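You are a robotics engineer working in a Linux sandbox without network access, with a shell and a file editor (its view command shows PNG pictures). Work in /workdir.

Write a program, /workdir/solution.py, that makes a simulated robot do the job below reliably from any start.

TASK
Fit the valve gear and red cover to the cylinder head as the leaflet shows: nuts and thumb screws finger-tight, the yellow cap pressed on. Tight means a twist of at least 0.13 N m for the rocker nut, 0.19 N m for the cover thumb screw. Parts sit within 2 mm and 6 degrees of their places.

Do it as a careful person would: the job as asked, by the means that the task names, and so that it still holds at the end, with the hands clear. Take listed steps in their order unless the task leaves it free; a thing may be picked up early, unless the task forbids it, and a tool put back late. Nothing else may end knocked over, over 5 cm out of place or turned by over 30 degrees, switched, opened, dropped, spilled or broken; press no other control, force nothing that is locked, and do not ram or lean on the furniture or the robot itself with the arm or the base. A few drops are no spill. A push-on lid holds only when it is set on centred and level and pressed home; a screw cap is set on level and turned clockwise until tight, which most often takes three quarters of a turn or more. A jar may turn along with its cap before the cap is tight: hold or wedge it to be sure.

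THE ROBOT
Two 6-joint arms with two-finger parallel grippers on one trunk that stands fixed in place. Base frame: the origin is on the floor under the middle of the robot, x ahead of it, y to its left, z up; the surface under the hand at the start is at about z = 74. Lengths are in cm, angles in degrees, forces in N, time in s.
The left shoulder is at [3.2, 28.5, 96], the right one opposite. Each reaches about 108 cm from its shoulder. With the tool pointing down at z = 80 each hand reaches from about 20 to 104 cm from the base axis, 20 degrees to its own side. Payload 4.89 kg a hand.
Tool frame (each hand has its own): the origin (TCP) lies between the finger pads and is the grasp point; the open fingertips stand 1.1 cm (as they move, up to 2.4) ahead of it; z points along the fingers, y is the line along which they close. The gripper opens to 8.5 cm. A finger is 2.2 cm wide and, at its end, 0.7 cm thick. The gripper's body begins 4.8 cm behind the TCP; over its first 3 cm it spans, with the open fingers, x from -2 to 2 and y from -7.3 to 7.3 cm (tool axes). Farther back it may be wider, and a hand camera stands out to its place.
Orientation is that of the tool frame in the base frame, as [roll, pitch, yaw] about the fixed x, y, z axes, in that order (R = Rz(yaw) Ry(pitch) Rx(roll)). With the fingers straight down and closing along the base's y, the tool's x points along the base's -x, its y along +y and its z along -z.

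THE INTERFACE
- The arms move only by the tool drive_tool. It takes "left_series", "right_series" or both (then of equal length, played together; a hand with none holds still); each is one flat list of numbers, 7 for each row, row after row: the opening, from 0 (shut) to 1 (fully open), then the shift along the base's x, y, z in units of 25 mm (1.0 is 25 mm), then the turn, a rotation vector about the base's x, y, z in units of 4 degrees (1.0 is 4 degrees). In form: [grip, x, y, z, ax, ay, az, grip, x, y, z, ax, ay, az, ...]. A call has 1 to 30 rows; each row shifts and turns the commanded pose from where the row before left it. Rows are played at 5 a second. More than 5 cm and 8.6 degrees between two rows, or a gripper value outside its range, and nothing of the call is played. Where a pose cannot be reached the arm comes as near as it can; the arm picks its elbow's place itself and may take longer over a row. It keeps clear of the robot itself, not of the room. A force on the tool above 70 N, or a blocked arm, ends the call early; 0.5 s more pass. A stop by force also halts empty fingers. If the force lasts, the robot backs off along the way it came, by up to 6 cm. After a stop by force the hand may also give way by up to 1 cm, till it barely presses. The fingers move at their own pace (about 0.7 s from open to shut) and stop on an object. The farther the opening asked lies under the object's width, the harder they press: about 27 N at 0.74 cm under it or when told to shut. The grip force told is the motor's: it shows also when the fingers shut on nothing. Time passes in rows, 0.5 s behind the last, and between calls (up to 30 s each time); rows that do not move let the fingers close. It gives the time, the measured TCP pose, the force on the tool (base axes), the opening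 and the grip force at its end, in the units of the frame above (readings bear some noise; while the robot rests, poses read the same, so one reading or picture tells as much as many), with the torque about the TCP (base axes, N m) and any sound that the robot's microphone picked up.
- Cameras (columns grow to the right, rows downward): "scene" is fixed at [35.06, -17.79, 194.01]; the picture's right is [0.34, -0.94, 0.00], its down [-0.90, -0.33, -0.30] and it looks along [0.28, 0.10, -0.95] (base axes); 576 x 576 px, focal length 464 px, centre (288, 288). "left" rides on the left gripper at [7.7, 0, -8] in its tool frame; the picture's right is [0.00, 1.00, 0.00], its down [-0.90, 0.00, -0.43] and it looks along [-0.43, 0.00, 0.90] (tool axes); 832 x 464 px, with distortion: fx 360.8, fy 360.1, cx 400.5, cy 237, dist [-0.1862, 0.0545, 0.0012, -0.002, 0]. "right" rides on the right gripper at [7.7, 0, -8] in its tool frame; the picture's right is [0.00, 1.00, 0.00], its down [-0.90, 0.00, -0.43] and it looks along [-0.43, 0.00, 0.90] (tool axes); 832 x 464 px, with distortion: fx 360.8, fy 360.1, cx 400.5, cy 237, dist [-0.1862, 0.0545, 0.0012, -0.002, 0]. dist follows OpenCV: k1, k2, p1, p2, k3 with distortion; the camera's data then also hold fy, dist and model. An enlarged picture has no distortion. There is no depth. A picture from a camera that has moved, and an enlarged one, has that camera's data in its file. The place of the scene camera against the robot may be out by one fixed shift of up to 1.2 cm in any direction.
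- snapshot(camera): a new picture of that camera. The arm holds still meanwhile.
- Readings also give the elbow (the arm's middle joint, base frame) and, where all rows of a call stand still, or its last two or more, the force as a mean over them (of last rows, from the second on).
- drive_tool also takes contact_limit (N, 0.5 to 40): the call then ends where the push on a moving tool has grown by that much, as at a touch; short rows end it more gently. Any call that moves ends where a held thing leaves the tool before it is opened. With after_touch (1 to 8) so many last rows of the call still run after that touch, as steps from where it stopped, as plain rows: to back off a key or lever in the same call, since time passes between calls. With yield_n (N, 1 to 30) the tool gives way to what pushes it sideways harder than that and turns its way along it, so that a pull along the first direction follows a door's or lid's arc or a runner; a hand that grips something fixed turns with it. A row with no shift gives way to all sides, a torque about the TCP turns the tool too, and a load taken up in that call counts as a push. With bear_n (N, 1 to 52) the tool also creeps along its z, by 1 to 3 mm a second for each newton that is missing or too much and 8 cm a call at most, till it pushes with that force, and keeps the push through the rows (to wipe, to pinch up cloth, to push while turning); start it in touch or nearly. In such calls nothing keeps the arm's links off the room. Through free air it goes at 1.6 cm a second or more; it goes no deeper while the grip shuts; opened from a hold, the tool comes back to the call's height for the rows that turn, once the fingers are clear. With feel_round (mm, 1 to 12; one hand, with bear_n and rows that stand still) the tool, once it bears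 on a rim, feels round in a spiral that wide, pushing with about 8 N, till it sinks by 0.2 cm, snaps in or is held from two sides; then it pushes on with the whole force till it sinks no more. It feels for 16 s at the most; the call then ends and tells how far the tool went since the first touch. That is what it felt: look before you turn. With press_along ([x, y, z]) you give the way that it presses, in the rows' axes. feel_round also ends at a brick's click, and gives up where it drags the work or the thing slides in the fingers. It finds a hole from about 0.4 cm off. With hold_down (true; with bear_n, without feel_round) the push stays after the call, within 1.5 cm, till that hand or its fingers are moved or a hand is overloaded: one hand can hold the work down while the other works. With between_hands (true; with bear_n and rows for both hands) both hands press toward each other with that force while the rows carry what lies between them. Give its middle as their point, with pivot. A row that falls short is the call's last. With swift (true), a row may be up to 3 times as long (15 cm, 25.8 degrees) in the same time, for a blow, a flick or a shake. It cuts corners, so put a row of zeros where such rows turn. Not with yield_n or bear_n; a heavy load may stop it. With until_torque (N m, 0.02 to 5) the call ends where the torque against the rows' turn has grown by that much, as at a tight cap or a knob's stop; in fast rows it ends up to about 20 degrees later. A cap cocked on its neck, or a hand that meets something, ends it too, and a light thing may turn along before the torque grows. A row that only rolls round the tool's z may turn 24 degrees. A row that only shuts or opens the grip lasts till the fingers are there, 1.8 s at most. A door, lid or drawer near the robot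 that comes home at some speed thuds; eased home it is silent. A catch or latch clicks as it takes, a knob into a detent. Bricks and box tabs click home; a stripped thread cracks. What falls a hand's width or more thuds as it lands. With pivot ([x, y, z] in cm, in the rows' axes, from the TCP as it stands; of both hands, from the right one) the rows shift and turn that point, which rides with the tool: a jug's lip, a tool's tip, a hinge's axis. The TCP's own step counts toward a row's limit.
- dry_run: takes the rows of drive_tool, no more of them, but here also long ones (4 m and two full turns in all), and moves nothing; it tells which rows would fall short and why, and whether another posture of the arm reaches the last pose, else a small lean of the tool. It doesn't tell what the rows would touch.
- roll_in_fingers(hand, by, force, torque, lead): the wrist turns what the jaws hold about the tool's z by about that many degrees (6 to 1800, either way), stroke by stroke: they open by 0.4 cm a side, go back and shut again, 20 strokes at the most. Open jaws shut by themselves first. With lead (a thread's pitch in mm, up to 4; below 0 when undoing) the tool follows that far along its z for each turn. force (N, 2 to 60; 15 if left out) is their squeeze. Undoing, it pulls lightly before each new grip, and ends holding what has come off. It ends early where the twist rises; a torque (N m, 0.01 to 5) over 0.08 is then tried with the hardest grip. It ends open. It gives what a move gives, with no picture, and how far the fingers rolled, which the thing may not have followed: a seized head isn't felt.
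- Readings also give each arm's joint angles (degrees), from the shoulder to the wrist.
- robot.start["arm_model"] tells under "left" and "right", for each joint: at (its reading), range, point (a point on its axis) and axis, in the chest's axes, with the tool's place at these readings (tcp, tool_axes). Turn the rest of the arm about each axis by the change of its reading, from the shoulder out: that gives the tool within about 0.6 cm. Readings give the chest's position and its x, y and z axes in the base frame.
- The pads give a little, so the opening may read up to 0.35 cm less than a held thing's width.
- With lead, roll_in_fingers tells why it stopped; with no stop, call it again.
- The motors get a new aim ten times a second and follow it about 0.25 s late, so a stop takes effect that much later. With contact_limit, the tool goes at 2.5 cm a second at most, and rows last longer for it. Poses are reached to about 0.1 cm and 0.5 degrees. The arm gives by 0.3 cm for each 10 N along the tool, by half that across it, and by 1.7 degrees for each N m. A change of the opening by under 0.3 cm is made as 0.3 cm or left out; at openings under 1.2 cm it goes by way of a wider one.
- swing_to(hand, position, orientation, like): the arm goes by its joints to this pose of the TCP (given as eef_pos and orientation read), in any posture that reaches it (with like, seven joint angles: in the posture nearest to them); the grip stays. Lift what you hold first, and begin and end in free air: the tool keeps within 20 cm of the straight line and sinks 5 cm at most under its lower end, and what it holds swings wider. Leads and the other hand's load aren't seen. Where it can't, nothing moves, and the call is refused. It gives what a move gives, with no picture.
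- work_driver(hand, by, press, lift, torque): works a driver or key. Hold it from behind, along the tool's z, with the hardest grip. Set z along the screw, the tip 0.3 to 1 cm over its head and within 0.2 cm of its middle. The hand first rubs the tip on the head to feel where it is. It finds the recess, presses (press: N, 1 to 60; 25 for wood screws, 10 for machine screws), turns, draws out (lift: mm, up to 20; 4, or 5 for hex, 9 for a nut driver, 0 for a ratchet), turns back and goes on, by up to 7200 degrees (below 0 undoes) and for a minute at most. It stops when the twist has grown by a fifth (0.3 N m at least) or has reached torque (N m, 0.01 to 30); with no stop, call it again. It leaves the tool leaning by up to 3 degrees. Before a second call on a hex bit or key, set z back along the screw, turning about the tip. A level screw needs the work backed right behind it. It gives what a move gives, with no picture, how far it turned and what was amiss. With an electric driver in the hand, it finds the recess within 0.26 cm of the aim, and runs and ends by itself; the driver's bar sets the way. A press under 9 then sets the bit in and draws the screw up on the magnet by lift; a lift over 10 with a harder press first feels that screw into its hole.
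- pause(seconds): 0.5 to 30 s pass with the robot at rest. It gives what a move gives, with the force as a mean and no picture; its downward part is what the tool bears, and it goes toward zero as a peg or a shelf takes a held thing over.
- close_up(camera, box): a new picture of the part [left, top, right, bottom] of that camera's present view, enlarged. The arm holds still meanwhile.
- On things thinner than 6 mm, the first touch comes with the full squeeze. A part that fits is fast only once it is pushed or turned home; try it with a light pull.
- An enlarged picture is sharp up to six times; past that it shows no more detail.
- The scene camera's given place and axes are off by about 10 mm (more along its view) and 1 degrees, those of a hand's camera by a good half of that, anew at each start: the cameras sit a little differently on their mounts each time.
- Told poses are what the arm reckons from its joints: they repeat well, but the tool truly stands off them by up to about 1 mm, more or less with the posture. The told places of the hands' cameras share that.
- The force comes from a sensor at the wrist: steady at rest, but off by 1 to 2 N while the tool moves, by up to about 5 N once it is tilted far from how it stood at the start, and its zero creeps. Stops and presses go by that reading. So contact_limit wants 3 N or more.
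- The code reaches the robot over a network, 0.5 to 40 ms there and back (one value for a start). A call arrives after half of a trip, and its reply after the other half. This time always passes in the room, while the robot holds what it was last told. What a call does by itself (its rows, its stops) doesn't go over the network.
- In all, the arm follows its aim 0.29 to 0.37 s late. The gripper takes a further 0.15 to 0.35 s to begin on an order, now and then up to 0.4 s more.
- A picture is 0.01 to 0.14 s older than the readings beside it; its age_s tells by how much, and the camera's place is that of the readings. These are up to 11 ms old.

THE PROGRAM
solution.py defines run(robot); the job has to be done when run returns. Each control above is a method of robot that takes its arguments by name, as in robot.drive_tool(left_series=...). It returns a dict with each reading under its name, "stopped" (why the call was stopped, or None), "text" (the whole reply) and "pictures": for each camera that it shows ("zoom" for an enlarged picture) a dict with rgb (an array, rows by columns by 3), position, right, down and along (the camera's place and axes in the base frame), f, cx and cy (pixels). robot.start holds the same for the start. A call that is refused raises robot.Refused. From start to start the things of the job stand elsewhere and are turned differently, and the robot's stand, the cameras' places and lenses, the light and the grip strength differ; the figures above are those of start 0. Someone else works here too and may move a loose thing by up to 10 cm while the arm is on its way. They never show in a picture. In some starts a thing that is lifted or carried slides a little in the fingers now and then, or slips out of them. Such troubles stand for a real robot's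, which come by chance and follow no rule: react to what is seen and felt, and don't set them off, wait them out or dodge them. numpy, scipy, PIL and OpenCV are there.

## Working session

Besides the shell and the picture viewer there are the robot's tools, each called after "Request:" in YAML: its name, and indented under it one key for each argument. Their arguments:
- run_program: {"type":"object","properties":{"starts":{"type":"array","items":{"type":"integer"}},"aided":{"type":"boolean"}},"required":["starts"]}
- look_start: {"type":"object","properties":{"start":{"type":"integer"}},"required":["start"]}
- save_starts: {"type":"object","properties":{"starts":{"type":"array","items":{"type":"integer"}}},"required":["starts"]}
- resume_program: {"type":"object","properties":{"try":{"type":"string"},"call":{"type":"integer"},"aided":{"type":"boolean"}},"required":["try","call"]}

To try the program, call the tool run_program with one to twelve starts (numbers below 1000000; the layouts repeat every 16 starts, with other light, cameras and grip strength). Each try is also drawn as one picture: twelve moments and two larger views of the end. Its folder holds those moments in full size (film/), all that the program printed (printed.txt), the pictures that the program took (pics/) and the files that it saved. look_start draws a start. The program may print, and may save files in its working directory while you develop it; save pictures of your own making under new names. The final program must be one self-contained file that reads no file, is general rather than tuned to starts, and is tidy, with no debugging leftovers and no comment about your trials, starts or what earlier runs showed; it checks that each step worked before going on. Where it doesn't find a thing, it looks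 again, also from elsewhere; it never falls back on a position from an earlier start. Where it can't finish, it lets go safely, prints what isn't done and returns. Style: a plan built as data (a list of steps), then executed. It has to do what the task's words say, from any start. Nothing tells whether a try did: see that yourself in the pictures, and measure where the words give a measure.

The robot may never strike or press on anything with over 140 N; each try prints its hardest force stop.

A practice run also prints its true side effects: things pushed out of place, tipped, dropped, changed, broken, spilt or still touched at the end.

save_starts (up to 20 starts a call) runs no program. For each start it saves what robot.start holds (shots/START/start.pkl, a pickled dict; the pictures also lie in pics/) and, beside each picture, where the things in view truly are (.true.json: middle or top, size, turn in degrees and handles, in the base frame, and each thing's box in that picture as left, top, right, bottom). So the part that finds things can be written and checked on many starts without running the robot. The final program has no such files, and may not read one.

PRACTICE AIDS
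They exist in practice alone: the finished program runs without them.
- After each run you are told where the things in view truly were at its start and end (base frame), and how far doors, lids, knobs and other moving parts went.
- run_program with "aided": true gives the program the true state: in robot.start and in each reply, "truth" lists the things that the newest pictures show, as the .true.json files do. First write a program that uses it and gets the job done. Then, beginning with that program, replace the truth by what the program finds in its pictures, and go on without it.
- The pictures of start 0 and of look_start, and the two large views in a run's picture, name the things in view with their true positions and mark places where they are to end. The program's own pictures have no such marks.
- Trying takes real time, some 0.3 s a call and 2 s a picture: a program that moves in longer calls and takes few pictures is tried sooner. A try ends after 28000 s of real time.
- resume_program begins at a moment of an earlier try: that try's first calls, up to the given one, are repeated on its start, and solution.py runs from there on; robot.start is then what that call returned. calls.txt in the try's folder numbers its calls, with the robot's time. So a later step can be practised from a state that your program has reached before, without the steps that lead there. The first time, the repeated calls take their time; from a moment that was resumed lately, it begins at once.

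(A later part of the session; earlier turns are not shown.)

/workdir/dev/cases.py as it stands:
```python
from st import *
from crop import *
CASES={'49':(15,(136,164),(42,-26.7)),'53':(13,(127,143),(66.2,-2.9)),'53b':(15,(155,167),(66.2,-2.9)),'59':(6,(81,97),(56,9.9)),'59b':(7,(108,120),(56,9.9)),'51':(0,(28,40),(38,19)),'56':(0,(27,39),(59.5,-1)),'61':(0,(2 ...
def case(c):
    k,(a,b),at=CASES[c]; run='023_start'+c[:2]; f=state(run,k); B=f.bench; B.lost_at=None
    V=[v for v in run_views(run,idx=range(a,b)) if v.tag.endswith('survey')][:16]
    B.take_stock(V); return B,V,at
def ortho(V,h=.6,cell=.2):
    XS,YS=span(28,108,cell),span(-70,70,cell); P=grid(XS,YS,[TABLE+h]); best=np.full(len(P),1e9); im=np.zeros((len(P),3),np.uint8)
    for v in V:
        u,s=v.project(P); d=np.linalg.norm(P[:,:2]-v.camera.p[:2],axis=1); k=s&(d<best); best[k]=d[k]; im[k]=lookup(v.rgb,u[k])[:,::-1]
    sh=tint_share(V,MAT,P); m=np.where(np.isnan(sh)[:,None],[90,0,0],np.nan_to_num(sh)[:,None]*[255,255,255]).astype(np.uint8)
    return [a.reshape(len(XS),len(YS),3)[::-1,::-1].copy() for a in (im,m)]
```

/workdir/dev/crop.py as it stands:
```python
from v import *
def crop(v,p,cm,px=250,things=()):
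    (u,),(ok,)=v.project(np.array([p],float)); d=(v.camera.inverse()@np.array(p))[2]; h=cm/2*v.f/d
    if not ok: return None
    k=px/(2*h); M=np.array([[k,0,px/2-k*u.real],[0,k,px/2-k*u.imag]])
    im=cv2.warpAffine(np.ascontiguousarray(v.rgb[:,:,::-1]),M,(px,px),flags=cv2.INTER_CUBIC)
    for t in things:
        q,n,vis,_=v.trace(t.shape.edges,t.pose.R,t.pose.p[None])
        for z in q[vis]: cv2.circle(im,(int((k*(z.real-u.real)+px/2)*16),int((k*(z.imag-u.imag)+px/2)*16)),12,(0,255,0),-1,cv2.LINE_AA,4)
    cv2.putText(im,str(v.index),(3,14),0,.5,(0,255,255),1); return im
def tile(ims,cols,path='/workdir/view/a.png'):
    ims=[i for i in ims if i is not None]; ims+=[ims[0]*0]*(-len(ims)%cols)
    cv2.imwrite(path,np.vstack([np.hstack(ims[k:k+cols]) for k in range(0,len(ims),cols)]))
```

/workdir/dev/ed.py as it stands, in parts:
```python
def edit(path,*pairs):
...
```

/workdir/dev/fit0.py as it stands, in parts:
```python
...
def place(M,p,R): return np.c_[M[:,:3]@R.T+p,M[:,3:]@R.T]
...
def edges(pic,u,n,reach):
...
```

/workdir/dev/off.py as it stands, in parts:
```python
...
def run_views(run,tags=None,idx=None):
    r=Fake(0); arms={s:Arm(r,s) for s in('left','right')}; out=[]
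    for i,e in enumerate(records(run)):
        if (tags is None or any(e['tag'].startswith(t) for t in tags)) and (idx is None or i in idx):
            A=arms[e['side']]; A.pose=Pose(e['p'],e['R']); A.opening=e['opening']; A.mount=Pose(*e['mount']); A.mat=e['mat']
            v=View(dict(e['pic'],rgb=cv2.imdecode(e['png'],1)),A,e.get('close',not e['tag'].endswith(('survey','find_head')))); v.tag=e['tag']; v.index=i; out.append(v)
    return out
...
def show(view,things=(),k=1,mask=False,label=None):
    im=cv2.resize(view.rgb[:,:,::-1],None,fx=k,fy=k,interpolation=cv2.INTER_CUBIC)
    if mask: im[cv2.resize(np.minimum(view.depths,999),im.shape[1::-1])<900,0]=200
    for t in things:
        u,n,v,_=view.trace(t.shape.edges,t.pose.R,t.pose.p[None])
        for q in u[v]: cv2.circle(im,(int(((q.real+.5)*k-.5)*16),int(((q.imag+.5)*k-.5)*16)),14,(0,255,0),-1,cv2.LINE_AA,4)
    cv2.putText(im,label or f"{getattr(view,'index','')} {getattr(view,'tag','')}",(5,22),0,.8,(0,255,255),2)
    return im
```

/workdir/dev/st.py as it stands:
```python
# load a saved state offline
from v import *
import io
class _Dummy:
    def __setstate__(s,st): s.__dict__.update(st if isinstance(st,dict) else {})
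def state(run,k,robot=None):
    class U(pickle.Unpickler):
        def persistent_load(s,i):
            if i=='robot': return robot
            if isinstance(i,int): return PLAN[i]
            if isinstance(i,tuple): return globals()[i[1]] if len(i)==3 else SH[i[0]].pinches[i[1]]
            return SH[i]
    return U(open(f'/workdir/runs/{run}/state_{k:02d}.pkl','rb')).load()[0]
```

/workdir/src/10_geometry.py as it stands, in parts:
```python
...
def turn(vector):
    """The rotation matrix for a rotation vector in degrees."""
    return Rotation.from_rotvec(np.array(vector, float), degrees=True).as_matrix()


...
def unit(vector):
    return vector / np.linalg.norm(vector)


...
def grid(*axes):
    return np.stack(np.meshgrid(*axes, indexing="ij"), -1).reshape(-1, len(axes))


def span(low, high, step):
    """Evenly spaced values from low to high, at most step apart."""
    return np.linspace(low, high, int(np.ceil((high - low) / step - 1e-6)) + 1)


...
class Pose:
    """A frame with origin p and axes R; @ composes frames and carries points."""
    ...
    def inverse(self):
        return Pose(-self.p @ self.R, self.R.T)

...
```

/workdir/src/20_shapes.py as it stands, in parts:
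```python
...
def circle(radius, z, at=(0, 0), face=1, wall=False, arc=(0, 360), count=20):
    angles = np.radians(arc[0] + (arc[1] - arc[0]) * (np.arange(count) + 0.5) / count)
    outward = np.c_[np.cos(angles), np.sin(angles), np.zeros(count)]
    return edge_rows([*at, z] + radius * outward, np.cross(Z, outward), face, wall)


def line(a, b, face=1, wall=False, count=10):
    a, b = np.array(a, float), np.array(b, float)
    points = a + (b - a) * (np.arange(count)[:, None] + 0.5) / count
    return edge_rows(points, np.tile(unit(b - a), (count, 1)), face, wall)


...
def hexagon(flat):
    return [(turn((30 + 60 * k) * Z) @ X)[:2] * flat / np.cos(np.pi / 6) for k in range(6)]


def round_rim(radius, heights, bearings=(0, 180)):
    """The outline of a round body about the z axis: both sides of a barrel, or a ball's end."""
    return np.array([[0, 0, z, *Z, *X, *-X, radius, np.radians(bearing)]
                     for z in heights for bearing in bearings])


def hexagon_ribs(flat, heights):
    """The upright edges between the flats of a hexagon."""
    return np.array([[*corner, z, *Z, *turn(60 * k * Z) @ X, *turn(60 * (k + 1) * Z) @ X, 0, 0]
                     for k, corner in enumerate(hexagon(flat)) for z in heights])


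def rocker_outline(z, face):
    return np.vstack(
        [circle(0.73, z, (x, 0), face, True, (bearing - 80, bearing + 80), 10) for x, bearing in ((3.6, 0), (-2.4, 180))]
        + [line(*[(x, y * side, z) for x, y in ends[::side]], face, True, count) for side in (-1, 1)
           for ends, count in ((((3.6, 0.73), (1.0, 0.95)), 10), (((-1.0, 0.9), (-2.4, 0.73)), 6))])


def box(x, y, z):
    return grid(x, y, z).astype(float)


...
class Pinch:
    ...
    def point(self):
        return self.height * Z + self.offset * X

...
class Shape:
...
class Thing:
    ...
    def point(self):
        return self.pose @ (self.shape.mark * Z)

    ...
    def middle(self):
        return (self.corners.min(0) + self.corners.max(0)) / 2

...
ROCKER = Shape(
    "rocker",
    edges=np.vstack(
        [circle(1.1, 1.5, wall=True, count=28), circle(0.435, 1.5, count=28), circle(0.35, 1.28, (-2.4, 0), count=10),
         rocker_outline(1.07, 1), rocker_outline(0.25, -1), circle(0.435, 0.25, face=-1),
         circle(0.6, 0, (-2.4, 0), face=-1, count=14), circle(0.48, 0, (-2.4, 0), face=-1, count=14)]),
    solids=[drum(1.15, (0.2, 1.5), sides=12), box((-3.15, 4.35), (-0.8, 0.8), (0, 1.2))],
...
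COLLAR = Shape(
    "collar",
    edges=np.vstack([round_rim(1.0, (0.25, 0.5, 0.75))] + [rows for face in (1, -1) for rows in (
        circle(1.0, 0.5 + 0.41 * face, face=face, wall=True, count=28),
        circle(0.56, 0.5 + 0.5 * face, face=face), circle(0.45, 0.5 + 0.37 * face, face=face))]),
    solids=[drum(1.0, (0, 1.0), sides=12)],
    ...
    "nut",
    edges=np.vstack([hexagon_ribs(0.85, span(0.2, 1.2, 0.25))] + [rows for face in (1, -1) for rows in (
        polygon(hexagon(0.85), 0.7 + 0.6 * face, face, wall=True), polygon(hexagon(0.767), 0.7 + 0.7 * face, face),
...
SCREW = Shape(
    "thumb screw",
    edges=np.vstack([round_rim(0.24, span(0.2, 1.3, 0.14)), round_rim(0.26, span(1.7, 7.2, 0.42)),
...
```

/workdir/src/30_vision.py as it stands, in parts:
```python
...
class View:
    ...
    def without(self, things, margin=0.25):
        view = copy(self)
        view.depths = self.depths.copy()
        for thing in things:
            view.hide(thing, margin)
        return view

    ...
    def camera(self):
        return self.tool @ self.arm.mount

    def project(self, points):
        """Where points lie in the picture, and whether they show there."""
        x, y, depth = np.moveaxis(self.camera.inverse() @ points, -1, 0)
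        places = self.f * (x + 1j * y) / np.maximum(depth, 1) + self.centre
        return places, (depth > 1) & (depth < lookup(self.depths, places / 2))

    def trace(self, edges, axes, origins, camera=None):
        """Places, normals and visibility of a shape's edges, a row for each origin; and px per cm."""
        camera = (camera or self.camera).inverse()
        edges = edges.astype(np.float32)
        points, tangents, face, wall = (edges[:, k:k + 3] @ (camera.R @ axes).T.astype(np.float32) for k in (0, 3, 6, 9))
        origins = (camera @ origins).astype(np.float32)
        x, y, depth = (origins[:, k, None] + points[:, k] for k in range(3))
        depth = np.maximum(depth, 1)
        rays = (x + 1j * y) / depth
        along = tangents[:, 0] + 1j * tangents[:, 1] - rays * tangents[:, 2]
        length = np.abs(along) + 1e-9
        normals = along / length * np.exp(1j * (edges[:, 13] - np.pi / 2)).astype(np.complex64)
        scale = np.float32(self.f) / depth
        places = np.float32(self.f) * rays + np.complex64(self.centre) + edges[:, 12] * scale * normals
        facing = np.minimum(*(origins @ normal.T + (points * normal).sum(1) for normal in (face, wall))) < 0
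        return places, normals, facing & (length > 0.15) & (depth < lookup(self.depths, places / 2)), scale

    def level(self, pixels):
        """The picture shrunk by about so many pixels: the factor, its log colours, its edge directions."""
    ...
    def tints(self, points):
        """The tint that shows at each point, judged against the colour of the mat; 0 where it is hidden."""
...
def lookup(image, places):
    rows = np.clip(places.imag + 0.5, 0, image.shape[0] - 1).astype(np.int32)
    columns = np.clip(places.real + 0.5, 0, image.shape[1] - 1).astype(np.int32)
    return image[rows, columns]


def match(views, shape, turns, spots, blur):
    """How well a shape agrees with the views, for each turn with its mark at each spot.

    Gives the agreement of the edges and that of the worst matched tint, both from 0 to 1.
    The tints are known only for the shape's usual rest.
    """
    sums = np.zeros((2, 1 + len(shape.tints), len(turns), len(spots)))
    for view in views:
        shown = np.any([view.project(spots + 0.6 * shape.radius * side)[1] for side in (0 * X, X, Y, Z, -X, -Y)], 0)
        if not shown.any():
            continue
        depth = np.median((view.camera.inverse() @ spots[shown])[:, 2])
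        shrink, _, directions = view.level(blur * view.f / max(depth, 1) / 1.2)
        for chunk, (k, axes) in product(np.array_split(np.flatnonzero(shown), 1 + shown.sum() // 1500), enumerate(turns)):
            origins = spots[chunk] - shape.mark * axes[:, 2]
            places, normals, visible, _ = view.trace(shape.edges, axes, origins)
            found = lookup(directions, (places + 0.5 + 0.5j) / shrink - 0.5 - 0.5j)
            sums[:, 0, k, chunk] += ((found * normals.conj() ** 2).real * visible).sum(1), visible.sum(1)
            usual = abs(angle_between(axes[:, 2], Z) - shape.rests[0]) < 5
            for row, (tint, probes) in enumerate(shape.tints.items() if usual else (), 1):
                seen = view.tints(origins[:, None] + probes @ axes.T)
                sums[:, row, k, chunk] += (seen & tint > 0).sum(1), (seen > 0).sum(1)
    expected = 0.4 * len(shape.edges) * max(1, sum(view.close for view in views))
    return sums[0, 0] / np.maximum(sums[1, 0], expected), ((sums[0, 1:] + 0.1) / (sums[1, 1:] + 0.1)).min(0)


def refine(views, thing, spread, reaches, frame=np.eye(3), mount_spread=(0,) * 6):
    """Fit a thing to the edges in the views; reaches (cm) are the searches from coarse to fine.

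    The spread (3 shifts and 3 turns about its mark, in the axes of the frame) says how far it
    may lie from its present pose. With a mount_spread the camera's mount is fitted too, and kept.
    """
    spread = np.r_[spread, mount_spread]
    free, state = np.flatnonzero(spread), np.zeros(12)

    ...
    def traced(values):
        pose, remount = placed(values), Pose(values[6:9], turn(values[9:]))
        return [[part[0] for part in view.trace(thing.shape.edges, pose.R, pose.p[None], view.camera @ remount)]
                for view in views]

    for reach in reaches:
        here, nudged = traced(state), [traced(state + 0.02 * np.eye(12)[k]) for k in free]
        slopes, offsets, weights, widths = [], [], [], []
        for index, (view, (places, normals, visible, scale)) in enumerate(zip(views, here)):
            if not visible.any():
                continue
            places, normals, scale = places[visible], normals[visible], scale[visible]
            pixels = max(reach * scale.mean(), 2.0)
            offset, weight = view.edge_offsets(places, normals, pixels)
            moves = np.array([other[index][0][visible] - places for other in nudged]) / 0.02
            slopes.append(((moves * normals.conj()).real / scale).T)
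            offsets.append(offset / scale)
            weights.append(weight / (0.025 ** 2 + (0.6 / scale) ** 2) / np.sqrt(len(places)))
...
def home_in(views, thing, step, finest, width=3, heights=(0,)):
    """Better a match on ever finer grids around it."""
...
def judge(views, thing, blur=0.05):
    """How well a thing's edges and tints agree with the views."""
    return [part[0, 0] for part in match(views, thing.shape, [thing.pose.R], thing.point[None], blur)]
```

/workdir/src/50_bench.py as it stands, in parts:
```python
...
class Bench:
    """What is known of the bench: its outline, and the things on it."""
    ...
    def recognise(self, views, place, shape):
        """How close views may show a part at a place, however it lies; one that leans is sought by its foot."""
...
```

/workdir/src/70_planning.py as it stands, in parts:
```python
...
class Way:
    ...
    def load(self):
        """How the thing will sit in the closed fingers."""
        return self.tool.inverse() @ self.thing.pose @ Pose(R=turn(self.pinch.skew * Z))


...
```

```bash
cd /workdir; for n in 55 62; do sed -e 's/<exam \(v[0-9]*\) \[\([^]]*\)\] \([a-z ]*\)\[[^]]*\] tilt \([0-9]*\) \([0-9.-]*\)>/<\1 \3\4 \5>/g' -e 's/<v[0-9]* [a-z ]*[0-9]* \(0\.[0-3][0-9]\|-[0-9.]*\)> //g' -e 's/<exam [^>]*> //g' -e 's/thumb screw/scr/g' -e 's/rocker/rck/g' runs/025_start$n/printed.txt | cut -c1-700 | head -24; echo; done
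```

```text
(survey c123 v40 lacks ) ROUND 0 call 123
{take rck tilt 0 pinch 2.4 lean 0 v40} dropped rck [42. 31. 82.]
{take collar tilt 0 pinch 2.0 lean 0 v43} dropped collar [ 46. -32.  83.]
{take nut tilt 0 pinch 1.7 lean 0 v46} dropped nut [ 66. -32.  82.]
{take cap tilt 0 pinch 4.5 lean 0 v49} drop failed the cap slipped out of the right hand
call 187
<v72 rck 90 0.80> <v72 scr 82 0.99> <v76 rck 90 0.62> <v79 rck 90 0.40> <v91 rck 89 0.82> <v95 rck 90 0.81> (survey c321 v95 lacks ) {take rck tilt 0 pinch 2.4 lean 16 v95} {take rck tilt 89 pinch 7.5 lean 32 v99} Trying again: a rck is not where it was.
<v116 rck 90 0.64> <v116 scr 82 1.07> <v120 rck 90 0.57> <v124 rck 90 0.85> (survey c424 v124 lacks ) {take rck tilt 90 pinch 7.5 lean 32 v124} Trying again: the load slipped out of the right hand.
<v147 rck 90 0.82> <v147 scr 82 0.92> <v151 rck 90 0.63> <v151 scr 82 1.03> <v155 rck 90 0.62> <v158 rck 90 0.42> <v165 rck 90 0.78> <v169 rck 89 0.80> (survey c559 v169 lacks ) => rck [(90, False)]
=> collar []
=> nut []
=> cap []
ROUND 1 call 559
{take rck tilt 0 pinch 2.4 lean 0 v169} dropped rck [42. 29. 81.]
{take pushrod tilt 0 pinch 0.8 lean 0 v172} dropped pushrod [58. 36. 82.]
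{take nut tilt 0 pinch 1.7 lean 0 v175} drop failed the nut slipped out of the right hand
{take collar tilt 0 pinch 2.0 lean 0 v178} drop failed the collar slipped out of the left hand
call 625
<v197 rck 90 0.79> <v197 scr 82 0.92> <v201 rck 90 0.54> <v209 rck 3 1.01> <v213 rck 5 0.84> <v217 rck 90 0.77> <v221 rck 90 0.80> (survey c744 v221 lacks ) {take rck tilt 90 pinch 7.5 lean 32 v221} Trying again: a rck is not where it was.
<v242 rck 90 0.79> <v242 scr 82 0.91> <v246 rck 90 0.62> <v246 scr 82 1.03> <v250 rck 90 0.61> <v261 rck 89 0.80> <v265 rck 90 0.81> (survey c878 v265 lacks ) {take rck tilt 90 pinch 7.5 lean 32 v265} Trying again: a rck is not where it was.
<v282 rck 90 0.82> <v282 scr 82 0.93> <v286 rck 90 0.63> <v286 scr 82 1.05> <v290 rck 90 0.60> <v302 rck 88 0.78> <v306 rck 86 0.79> (survey c996 v306 lacks ) => rck [(90, False)]
=> pushrod [(90, True)]
=> nut []
=> collar []

(survey c124 v40 lacks ) ROUND 0 call 124
{take rck tilt 0 pinch 2.4 lean 0 v40} dropped rck [ 49. -44.  81.]
{take collar tilt 0 pinch 2.0 lean 0 v43} drop failed a collar is not where it was
{take nut tilt 0 pinch 1.7 lean 0 v45} dropped nut [ 50. -32.  80.]
no way cap
call 171
<v68 rck 90 0.65> <v68 scr 82 1.10> <v72 rck 90 0.45> <v76 rck 90 0.50> <v84 rck 90 0.68> <v88 rck 89 0.78> <v92 rck 86 0.78> (survey c317 v92 lacks ) {take rck tilt 86 pinch 7.5 lean 9 v92} Trying again: a rck is not where it was.
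<v117 rck 90 0.49> <v121 rck 90 0.53> <v128 rck 87 0.79> <v132 rck 93 0.79> (survey c444 v132 lacks ) {take rck tilt 93 pinch 7.5 lean 3 v132} Trying again: a rck is not where it was.
<v154 rck 90 0.65> <v154 scr 82 1.09> <v158 rck 90 0.47> <v162 rck 90 0.47> <v170 rck 87 0.78> <v174 rck 93 0.79> (survey c580 v174 lacks ) {take rck tilt 93 pinch 7.5 lean 3 v174} Trying again: a rck is not where it was.
<v193 rck 90 0.48> <v197 rck 90 0.55> <v201 rck 90 0.77> <v205 rck 93 0.80> (survey c676 v205 lacks ) {take rck tilt 93 pinch 7.5 lean 0 v205} Trying again: a rck is not where it was.
<v227 rck 90 0.65> <v227 scr 82 1.09> <v231 rck 90 0.47> <v235 rck 90 0.50> <v239 rck 90 0.70> <v243 rck 87 0.78> <v247 rck 94 0.78> (survey c806 v247 lacks ) {take rck tilt 94 pinch 7.5 lean 5 v247} Trying again: a rck is not where it was.
<v266 rck 90 0.49> <v270 rck 90 0.50> <v274 rck 89 0.79> <v278 rck 94 0.79> (survey c905 v278 lacks ) {take rck tilt 94 pinch 7.5 lean 3 v278} Trying again: a rck is not where it was.
<v300 rck 90 0.66> <v300 scr 82 1.10> <v304 rck 90 0.46> <v308 rck 163 0.43> <v320 rck 88 0.79> <v324 rck 86 0.79> (survey c1051 v324 lacks ) {take rck tilt 88 pinch 7.5 lean 17 v324} Trying again: a rck is not where it was.
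<v341 rck 90 0.50> <v345 rck 103 0.54> <v347 rck 17 0.50> <v351 rck 89 0.78> <v355 rck 86 0.79> (survey c1149 v355 lacks ) {take rck tilt 86 pinch 7.5 lean 9 v355} Trying again: a rck lies a little elsewhere.
{take rck tilt 86 pinch 7.5 lean 9 v356} Trying again: a rck lies a little elsewhere.
{take rck tilt 86 pinch 2.4 lean 51 v357} Trying again: a rck is not where it was.
<v378 rck 90 0.65> <v378 scr 82 1.09> <v382 rck 90 0.47> <v386 rck 90 0.45> <v393 rck 89 0.77> <v397 rck 98 0.82> (survey c1289 v397 lacks ) {take cap tilt 0 pinch 4.5 lean 16 v397} {take collar tilt 0 pinch 2.0 lean 8 v401} {take nut tilt 0 pinch 1.7 lean 8 v405} => rck [(98, False)]
=> collar []
=> nut []
=> cap []
ROUND 1 call 1350
{take rck tilt 0 pinch 2.4 lean 0 v409} dropped rck [63. 38. 82.]
{take pushrod tilt 0 pinch 0.8 lean 0 v412} dropped pushrod [66. 23. 81.]
{take nut tilt 0 pinch 1.7 lean 0 v415} dropped nut [ 48. -16.  83.]
```

```bash
cd /workdir/dev; cat > ex.py <<'E'
from cases import *
def exams(run):
    out=[]
    with open(f'/workdir/runs/{run}/exams.pkl','rb') as f:
        while True:
            try: idx,place,name,F,T=pickle.load(f)
            except EOFError: return out
            out.append(types.SimpleNamespace(idx=idx,place=place,shape=SH[name],finds=sorted([Thing(SH[name],Pose(p,R),s) for p,R,s in F],key=lambda t:-t.score),things=[Thing(SH.get(a) or Shape(a,None,so,{}),Pose(p,R)) for a,p,R,so in T]))
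def exam(run,last,shape): return next(e for e in exams(run) if e.idx[-1]==last-1 and e.shape is shape)
E
cat > q.py <<'E'
from ex import *
ims=[]
for run,last,sh,cm in (('025_start62',437,ROCKER,9),('025_start55',76,ROCKER,9),('025_start62',449,COLLAR,4)):
    e=exam(run,last,sh); t=e.finds[0]
    ims+=([crop(v,t.middle,cm,375,[]) for v in run_views(run,idx=e.idx)]+[np.zeros((375,375,3),np.uint8)]*4)[:4]
tile(ims,4)
E
export OMP_NUM_THREADS=1 OPENBLAS_NUM_THREADS=1; python q.py
```

```text
(no output)
```

View /workdir/view/a.png

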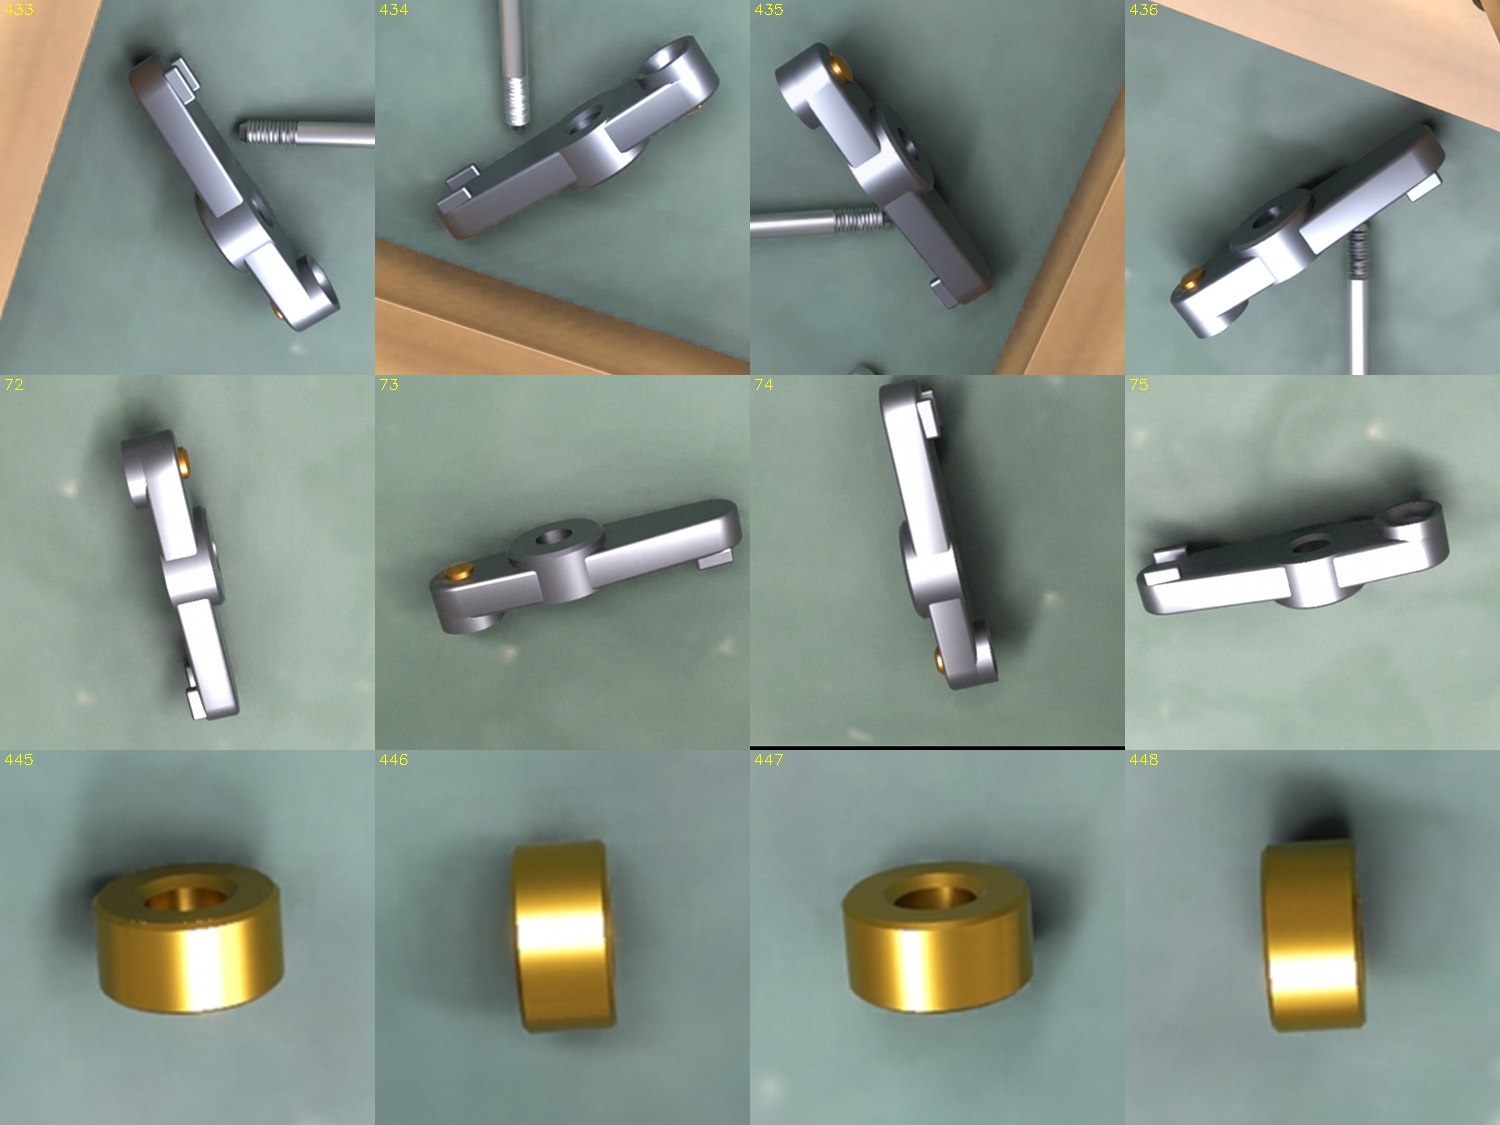

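```bash
cd /workdir/dev; cat > q.py <<'E'
from ex import *
ims=[]
for run,last,sh,cm in (('025_start55',76,ROCKER,8),('025_start62',449,COLLAR,3.2)):
    e=exam(run,last,sh); t=e.finds[0]; print([(f.point,f.pose.R[:,0],round(f.tilt),round(float(f.score),2)) for f in e.finds])
    V=run_views(run,idx=e.idx)
    ims+=[crop(v,t.middle,cm,500,[t]) for v in V[1:]]
tile(ims,3)
E
export OMP_NUM_THREADS=1 OPENBLAS_NUM_THREADS=1; python q.py
```

```text
[(array([40.88, 24.75, 75.15]), array([ 0.51, -0.86, -0.08]), 90, 0.62), (array([40.97, 23.96, 75.15]), array([-0.48,  0.87, -0.06]), 90, 0.57), (array([41.26, 24.09, 74.65]), array([-0.53,  0.85, -0.  ]), 180, 0.47), (array([41.06, 24.26, 75.22]), array([-0.54,  0.84, -0.08]), 14, 0.4), (array([40.55, 25.1 , 74.8 ]), array([ 0.55, -0.83,  0.05]), 172, 0.39), (array([40.51, 25.1 , 75.09]), array([ 0.55, -0.83,  0.05]), 8, 0.36)]
[(array([54.55, 16.16, 75.  ]), array([-0., -0., -1.]), 90, 0.53), (array([54.52, 16.02, 75.02]), array([ 0.87, -0.1 ,  0.49]), 30, 0.48), (array([54.98, 16.14, 74.91]), array([ 0.97,  0.  , -0.26]), 21, 0.45), (array([54.76, 17.01, 75.  ]), array([ 0.,  0., -1.]), 90, 0.25)]
```

View /workdir/view/a.png

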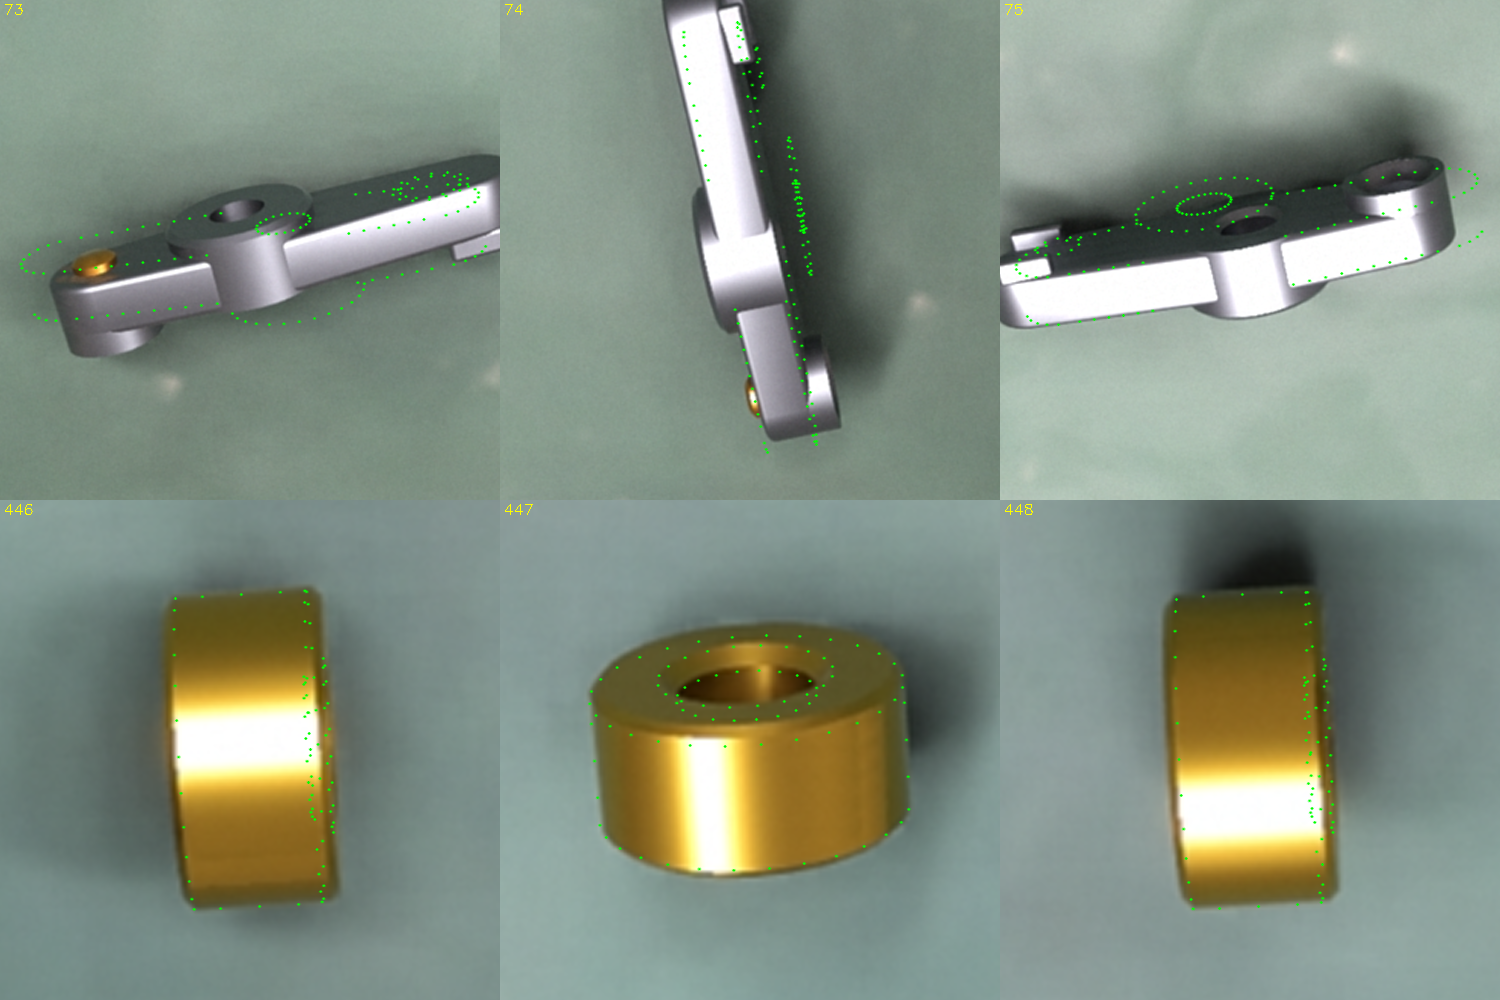

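```bash
cd /workdir/dev; cat > q.py <<'E'
from ex import *
run='025_start55'; e=exam(run,76,ROCKER); V=run_views(run,idx=e.idx)
TOP=replace(ROCKER,edges=np.vstack([circle(1.1,1.5,wall=True,count=28),circle(.435,1.5,count=28),circle(.35,1.2,(-2.4,0),count=14),rocker_outline(1.07,1)]))
x=unit(np.array([-.5,.86,-.07])); best=[]
for s in (1,-1):
    z=s*unit(np.cross(x,Z)); R=np.c_[x,np.cross(z,x),z]
    t=Thing(TOP,Pose(np.array([41.05,24.2,75.1])-.85*z,R)); t=home_in(V,t,.2,.06,4); t=refine(V,t,(.3,.3,.2,3,3,3),(.2,.12,.08,.06)); best.append((judge(V,t,.08)[0],t)); print(best[-1][0],t.point,t.pose.R.T)
t=max(best,key=lambda a:a[0])[1]; up=np.sign(t.pose.R[2,1]); k=90; ims=[]
for v in (V[0],V[2],V[3],V[1]):
    xs,zs=np.arange(-3.6,4.8,1/k),np.arange(1.8,-.4,-1/k); G=grid(zs,xs); y=np.interp(G[:,1],(-2.4,-1,1,3.6),(.73,.9,.95,.73))
    u=v.project(t.pose@np.c_[G[:,1],up*y,G[:,0]])[0].reshape(len(zs),len(xs))
    im=cv2.remap(np.ascontiguousarray(v.rgb[:,:,::-1]),u.real.astype(np.float32),u.imag.astype(np.float32),cv2.INTER_CUBIC)
    for a in np.arange(-3.5,4.6,.5):
        for b in (0,.5,1,1.5): cv2.circle(im,(int((a+3.6)*k),int((1.8-b)*k)),2 if a%1==0 and b%1==0 else 1,(0,0,255),-1)
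    ims.append(im)
tile(ims,2); pickle.dump((t.pose.p,t.pose.R),open('/tmp/rk.pkl','wb'))
E
export OMP_NUM_THREADS=1 OPENBLAS_NUM_THREADS=1; python q.py
```

```text
0.46620533268922454 [41.51 23.98 75.09] [[-0.6   0.8  -0.07]
 [-0.03  0.06  1.  ]
 [ 0.8   0.6  -0.01]]
0.5353039342706853 [40.96 23.97 75.17] [[-0.55  0.83 -0.1 ]
 [ 0.11 -0.05 -0.99]
 [-0.83 -0.56 -0.06]]
```

View /workdir/view/a.png

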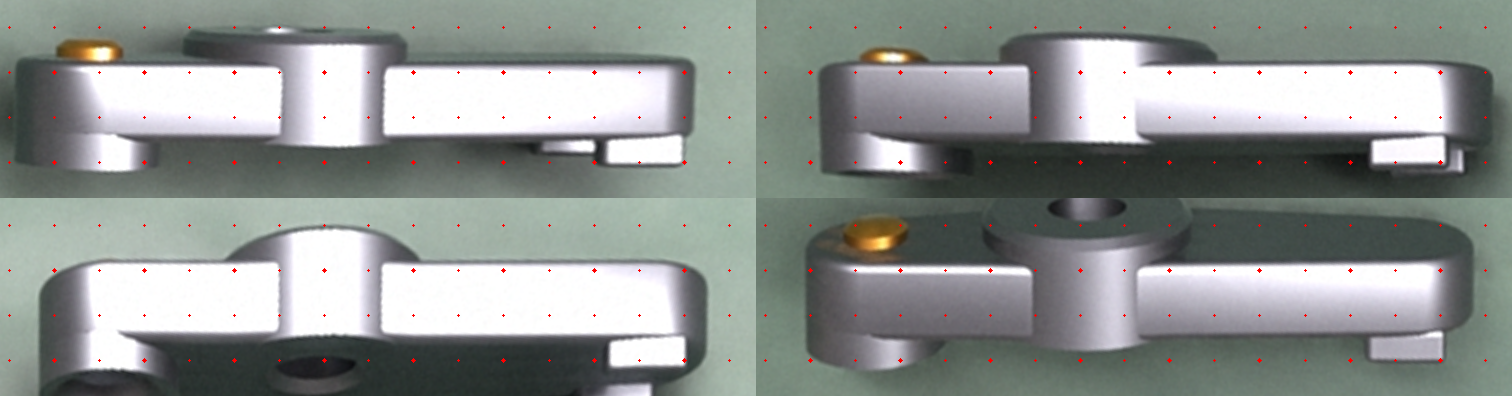

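```bash
cd /workdir/dev; python - <<'E'
from ed import edit
edit('src/20_shapes.py',
(("def round_rim","def box("),
'''def round_rim(radius, heights, bearings=(0, 180), at=(0, 0)):
    """The outline of an upright round body: both sides of a barrel, or a ball's end."""
    return np.array([[*at, z, *Z, *X, *-X, radius, np.radians(bearing)] for z in heights for bearing in bearings])


def rib(at, heights, face, wall):
    """An upright edge between two faces."""
    return np.array([[*at, z, *Z, *face, *wall, 0, 0] for z in heights])


def rocker_outline(z, face):
    return np.vstack(
        [circle(0.73, z, (x, 0), face, True, (bearing - 80, bearing + 80), 10) for x, bearing in ((3.6, 0), (-2.4, 180))]
        + [line(*[(x, y * side, z) for x, y in ends[::side]], face, True, count) for side in (-1, 1)
           for ends, count in ((((3.6, 0.73), (1.0, 0.95)), 10), (((-1.0, 0.9), (-2.4, 0.73)), 6))])


def rocker_flank(side):
    """What shows on one side of a rocker: the hub, and the lip that guides it on the valve."""
    return np.vstack(
        [rib((x, y * side), span(low, high, 0.09), side * Y, side * Y)
         for x, y, low, high in ((-0.56, 0.95, 0.4, 1.0), (0.6, 0.93, 0.4, 1.0), (3.17, 0.68, 0.05, 0.23), (4.0, 0.68, 0.05, 0.23))]
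        + [line(*[(x, 0.68 * side, 0) for x in (4.0, 3.17)[::side]], -1, True, 6),
           circle(1.1, 0.3, face=-1, wall=True, arc=(90 * side - 30, 90 * side + 30), count=5)])


'''),
('''         rocker_outline(1.07, 1), rocker_outline(0.25, -1), circle(0.435, 0.25, face=-1),
         circle(0.6, 0, (-2.4, 0), face=-1, count=14), circle(0.48, 0, (-2.4, 0), face=-1, count=14)]),''',
'''         rocker_outline(1.07, 1), rocker_outline(0.3, -1), rocker_flank(1), rocker_flank(-1), circle(0.435, 0.3, face=-1),
         circle(0.73, 0, (-2.4, 0), -1, True), circle(0.55, 0, (-2.4, 0), -1, count=14), round_rim(0.73, (0.05, 0.2), at=(-2.4, 0))]),'''),
("    edges=np.vstack([hexagon_ribs(0.85, span(0.2, 1.2, 0.25))] + [rows for face in (1, -1) for rows in (",
"""    edges=np.vstack([rib(corner, span(0.2, 1.2, 0.25), turn(60 * k * Z) @ X, turn(60 * (k + 1) * Z) @ X)
                     for k, corner in enumerate(hexagon(0.85))] + [rows for face in (1, -1) for rows in ("""))
edit('src/30_vision.py',
('''        """Places, normals and visibility of a shape's edges, a row for each origin; and px per cm."""''',
'''        """Places, normals and weights (0 if hidden) of a shape's edges, a row for each origin; and px per cm."""'''),
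('''        facing = np.minimum(*(origins @ normal.T + (points * normal).sum(1) for normal in (face, wall))) < 0
        return places, normals, facing & (length > 0.15) & (depth < lookup(self.depths, places / 2)), scale''',
'''        facing = np.minimum(*(origins @ normal.T + (points * normal).sum(1) for normal in (face, wall))) < -0.15 * depth
        facing |= edges[:, 12] > 0
        return places, normals, length * (facing & (length > 0.15) & (depth < lookup(self.depths, places / 2))), scale'''),
("    sums = np.zeros((2, 1 + len(shape.tints), len(turns), len(spots)))\n",
"    edges, tints = np.zeros((3, len(turns), len(spots))), np.zeros((len(shape.tints), 2, len(turns), len(spots)))\n"),
("            places, normals, visible, _ = view.trace(shape.edges, axes, origins)\n","            places, normals, weights, _ = view.trace(shape.edges, axes, origins)\n"),
("            sums[:, 0, k, chunk] += ((found * normals.conj() ** 2).real * visible).sum(1), visible.sum(1)\n",
"            edges[:, k, chunk] += ((found * normals.conj() ** 2).real * weights).sum(1), weights.sum(1), (weights > 0).sum(1)\n"),
(("            for row, (tint, probes)","def refine"),
'''            for sums, (tint, probes) in zip(tints, shape.tints.items() if usual else ()):
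                seen = view.tints(origins[:, None] + probes @ axes.T)
                sums[:, k, chunk] += (seen & tint > 0).sum(1), (seen > 0).sum(1)
    expected = 0.3 * len(shape.edges) * max(1, 0.8 * sum(view.close for view in views))
    return edges[0] / (edges[1] + 1e-9) * np.minimum(1, edges[2] / expected), ((tints[:, 0] + 0.1) / (tints[:, 1] + 0.1)).min(0)


'''),
('''        for index, (view, (places, normals, visible, scale)) in enumerate(zip(views, here)):
            if not visible.any():''','''        for index, (view, (places, normals, lengths, scale)) in enumerate(zip(views, here)):
            if not (visible := lengths > 0).any():'''))
edit('dev/crop.py',("for z in q[vis]:","for z in q[vis>0]:"))
edit('dev/off.py',("for q in u[v]:","for q in u[v>0]:"))
E
grep -n "rocker_flank\|^ROCKER" ../src/20_shapes.py | head -3
cat > q.py <<'E'
from ex import *
def redo(run,last,sh):
    e=exam(run,last,sh); B=Bench(); B.things=e.things; V=[v.without(e.things,.1) for v in run_views(run,idx=e.idx)]; t0=time.time()
    F=sorted(B.recognise(V,e.place,sh),key=lambda t:-t.score)
    print(run[-2:],last,sh.name,e.place.mean(0).round(),' | '.join('%s x%s t%.0f %.2f'%(t.point.round(1),t.pose.R[:,0].round(1),t.tilt,t.score) for t in F[:3]),'%.0fs'%(time.time()-t0),flush=True)
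    return V,F
if __name__=='__main__':
  ims=[]
  for a in sys.argv[2:]:
    n,last,sh=a.split(':'); V,F=redo('025_start'+n,int(last),globals()[sh])
    if F: ims+=[crop(v,F[0].middle,2*F[0].shape.radius+.5,300,F[:1]) for v in V[:2]]
  tile(ims,4,f'/workdir/view/{sys.argv[1]}.png')
E
cp q.py redo.py; export OMP_NUM_THREADS=1 OPENBLAS_NUM_THREADS=1; (timeout 560 python q.py b 55:76:ROCKER 62:437:ROCKER 62:449:COLLAR 55:91:ROCKER 62:456:COLLAR > /tmp/a1.txt 2>&1 &); timeout 560 python q.py a 62:72:ROCKER 55:201:ROCKER 62:68:ROCKER 62:68:SCREW 62:460:ROCKER > /tmp/a2.txt 2>&1; sleep 15; cat /tmp/a1.txt /tmp/a2.txt
```

```text
57:def rocker_flank(side):
231:ROCKER = Shape(
235:         rocker_outline(1.07, 1), rocker_outline(0.3, -1), rocker_flank(1), rocker_flank(-1), circle(0.435, 0.3, face=-1),
55 76 rocker [41. 25. 74.] [41.2 24.2 75.1] x[-0.5  0.9 -0.1] t90 0.47 | [41.3 24.2 75.2] x[-0.5  0.9 -0.1] t90 0.45 | [41.2 24.3 75. ] x[-0.6  0.8 -0.1] t168 0.42 9s
62 437 rocker [66. 30. 74.] [66.  29.5 75.5] x[ 0.8 -0.6 -0.2] t90 0.43 | [66.1 29.6 75.1] x[ 0.8 -0.6 -0.1] t90 0.43 | [68.9 27.3 74.8] x[-0.7  0.7  0.1] t170 0.38 10s
62 449 collar [55. 16. 74.] [54.5 16.2 75. ] x[ 0.  0. -1.] t90 0.58 | [54.9 16.2 75. ] x[ 0.9 -0.1 -0.5] t31 0.46 | [54.8 16.1 75. ] x[ 0.9 -0.1 -0.4] t29 0.45 2s
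55 91 rocker [ 57. -14.  80.] [ 63.1 -14.4  80.9] x[ 0.   1.  -0.1] t89 0.52 | [62.7 -9.1 81. ] x[ 0.  -1.  -0.1] t95 0.50 | [61.5 -8.5 80.4] x[0.1 1.  0. ] t180 0.44 32s
62 456 collar [62. -9. 80.] [66.9 -5.4 80.8] x[ 0.2  0.  -1. ] t79 0.59 | [56.9 -7.3 80.8] x[-0.1 -0.  -1. ] t84 0.58 | [62.4 -5.8 80.3] x[ 1. -0. -0.] t0 0.58 4s
62 72 rocker [70. -3. 74.] [70.1 -4.9 74.8] x[ 0.1 -1.  -0. ] t172 0.41 | [71.2 -4.5 75.2] x[-0.  -1.   0.1] t90 0.40 | [69.8 -3.2 74.7] x[ 0.2 -1.  -0. ] t180 0.33 8s
55 201 rocker [41. 25. 74.] [41.2 24.2 75.2] x[-0.6  0.8 -0.1] t90 0.50 | [41.2 24.2 75.1] x[-0.5  0.9 -0.1] t90 0.45 | [41.1 24.2 75. ] x[-0.6  0.8 -0.1] t171 0.38 10s
62 68 rocker [49. 35. 74.] [49.2 33.8 75.1] x[-1. -0.  0.] t90 0.42 | [49.1 33.7 75.1] x[-1.  -0.1  0.1] t90 0.42 | [49.  33.5 75.4] x[-1.  -0.2 -0.2] t165 0.26 11s
62 68 thumb screw [49. 35. 74.] [51.3 34.5 75.5] x[ 0.1  0.  -1. ] t82 1.20 | [51.3 34.5 75.5] x[ 0.1  0.  -1. ] t82 1.20 | [51.3 34.5 75.5] x[ 0.1  0.  -1. ] t82 1.19 28s
62 460 rocker [62.  3. 80.] [68.  -0.7 80.9] x[-0.  1.  0.] t90 0.51 | [56.8  1.6 81. ] x[ 0.  -1.  -0.1] t86 0.46 | [66.5 -2.6 80.4] x[ 0.1 -1.  -0. ] t180 0.43 30s
```

```bash
cd /workdir/dev; cat > agree.py <<'E'
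from redo import *
def agree(v,t,cm,px=500,blur=.1):
    im=crop(v,t.middle,cm,px); (u,),_=v.project(t.middle[None]); d=(v.camera.inverse()@t.middle)[2]; k=px/(cm*v.f/d)
    sh,_,D=v.level(blur*v.f/d/1.2); q,n,w,_=v.trace(t.shape.edges,t.pose.R,t.pose.p[None]); a=(lookup(D,(q+.5+.5j)/sh-.5-.5j)*n.conj()**2).real
    for z,s in zip(q[w>0],a[w>0]): cv2.circle(im,(int(k*(z.real-u.real)+px/2),int(k*(z.imag-u.imag)+px/2)),2,(0,255,0) if s>.5 else (0,220,255) if s>0 else (0,0,255),-1)
    cv2.putText(im,'%.2f n%d'%((a*w).sum()/w.sum(),(w>0).sum()),(60,14),0,.5,(0,255,255),1); return im
if __name__=='__main__':
    ims=[]
    for a in sys.argv[1:]:
        n,last,sh=a.split(':'); V,F=redo('025_start'+n,int(last),globals()[sh]); ims+=[agree(v,F[0],2*F[0].shape.radius+.8,375) for v in V]
    tile(ims,4)
E
export OMP_NUM_THREADS=1 OPENBLAS_NUM_THREADS=1; python agree.py 55:76:ROCKER 62:449:COLLAR
```

```text
55 76 rocker [41. 25. 74.] [41.2 24.2 75.1] x[-0.5  0.9 -0.1] t90 0.47 | [41.3 24.2 75.2] x[-0.5  0.9 -0.1] t90 0.45 | [41.2 24.3 75. ] x[-0.6  0.8 -0.1] t168 0.42 10s
62 449 collar [55. 16. 74.] [54.5 16.2 75. ] x[ 0.  0. -1.] t90 0.58 | [54.9 16.2 75. ] x[ 0.9 -0.1 -0.5] t31 0.46 | [54.8 16.1 75. ] x[ 0.9 -0.1 -0.4] t29 0.45 2s
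```

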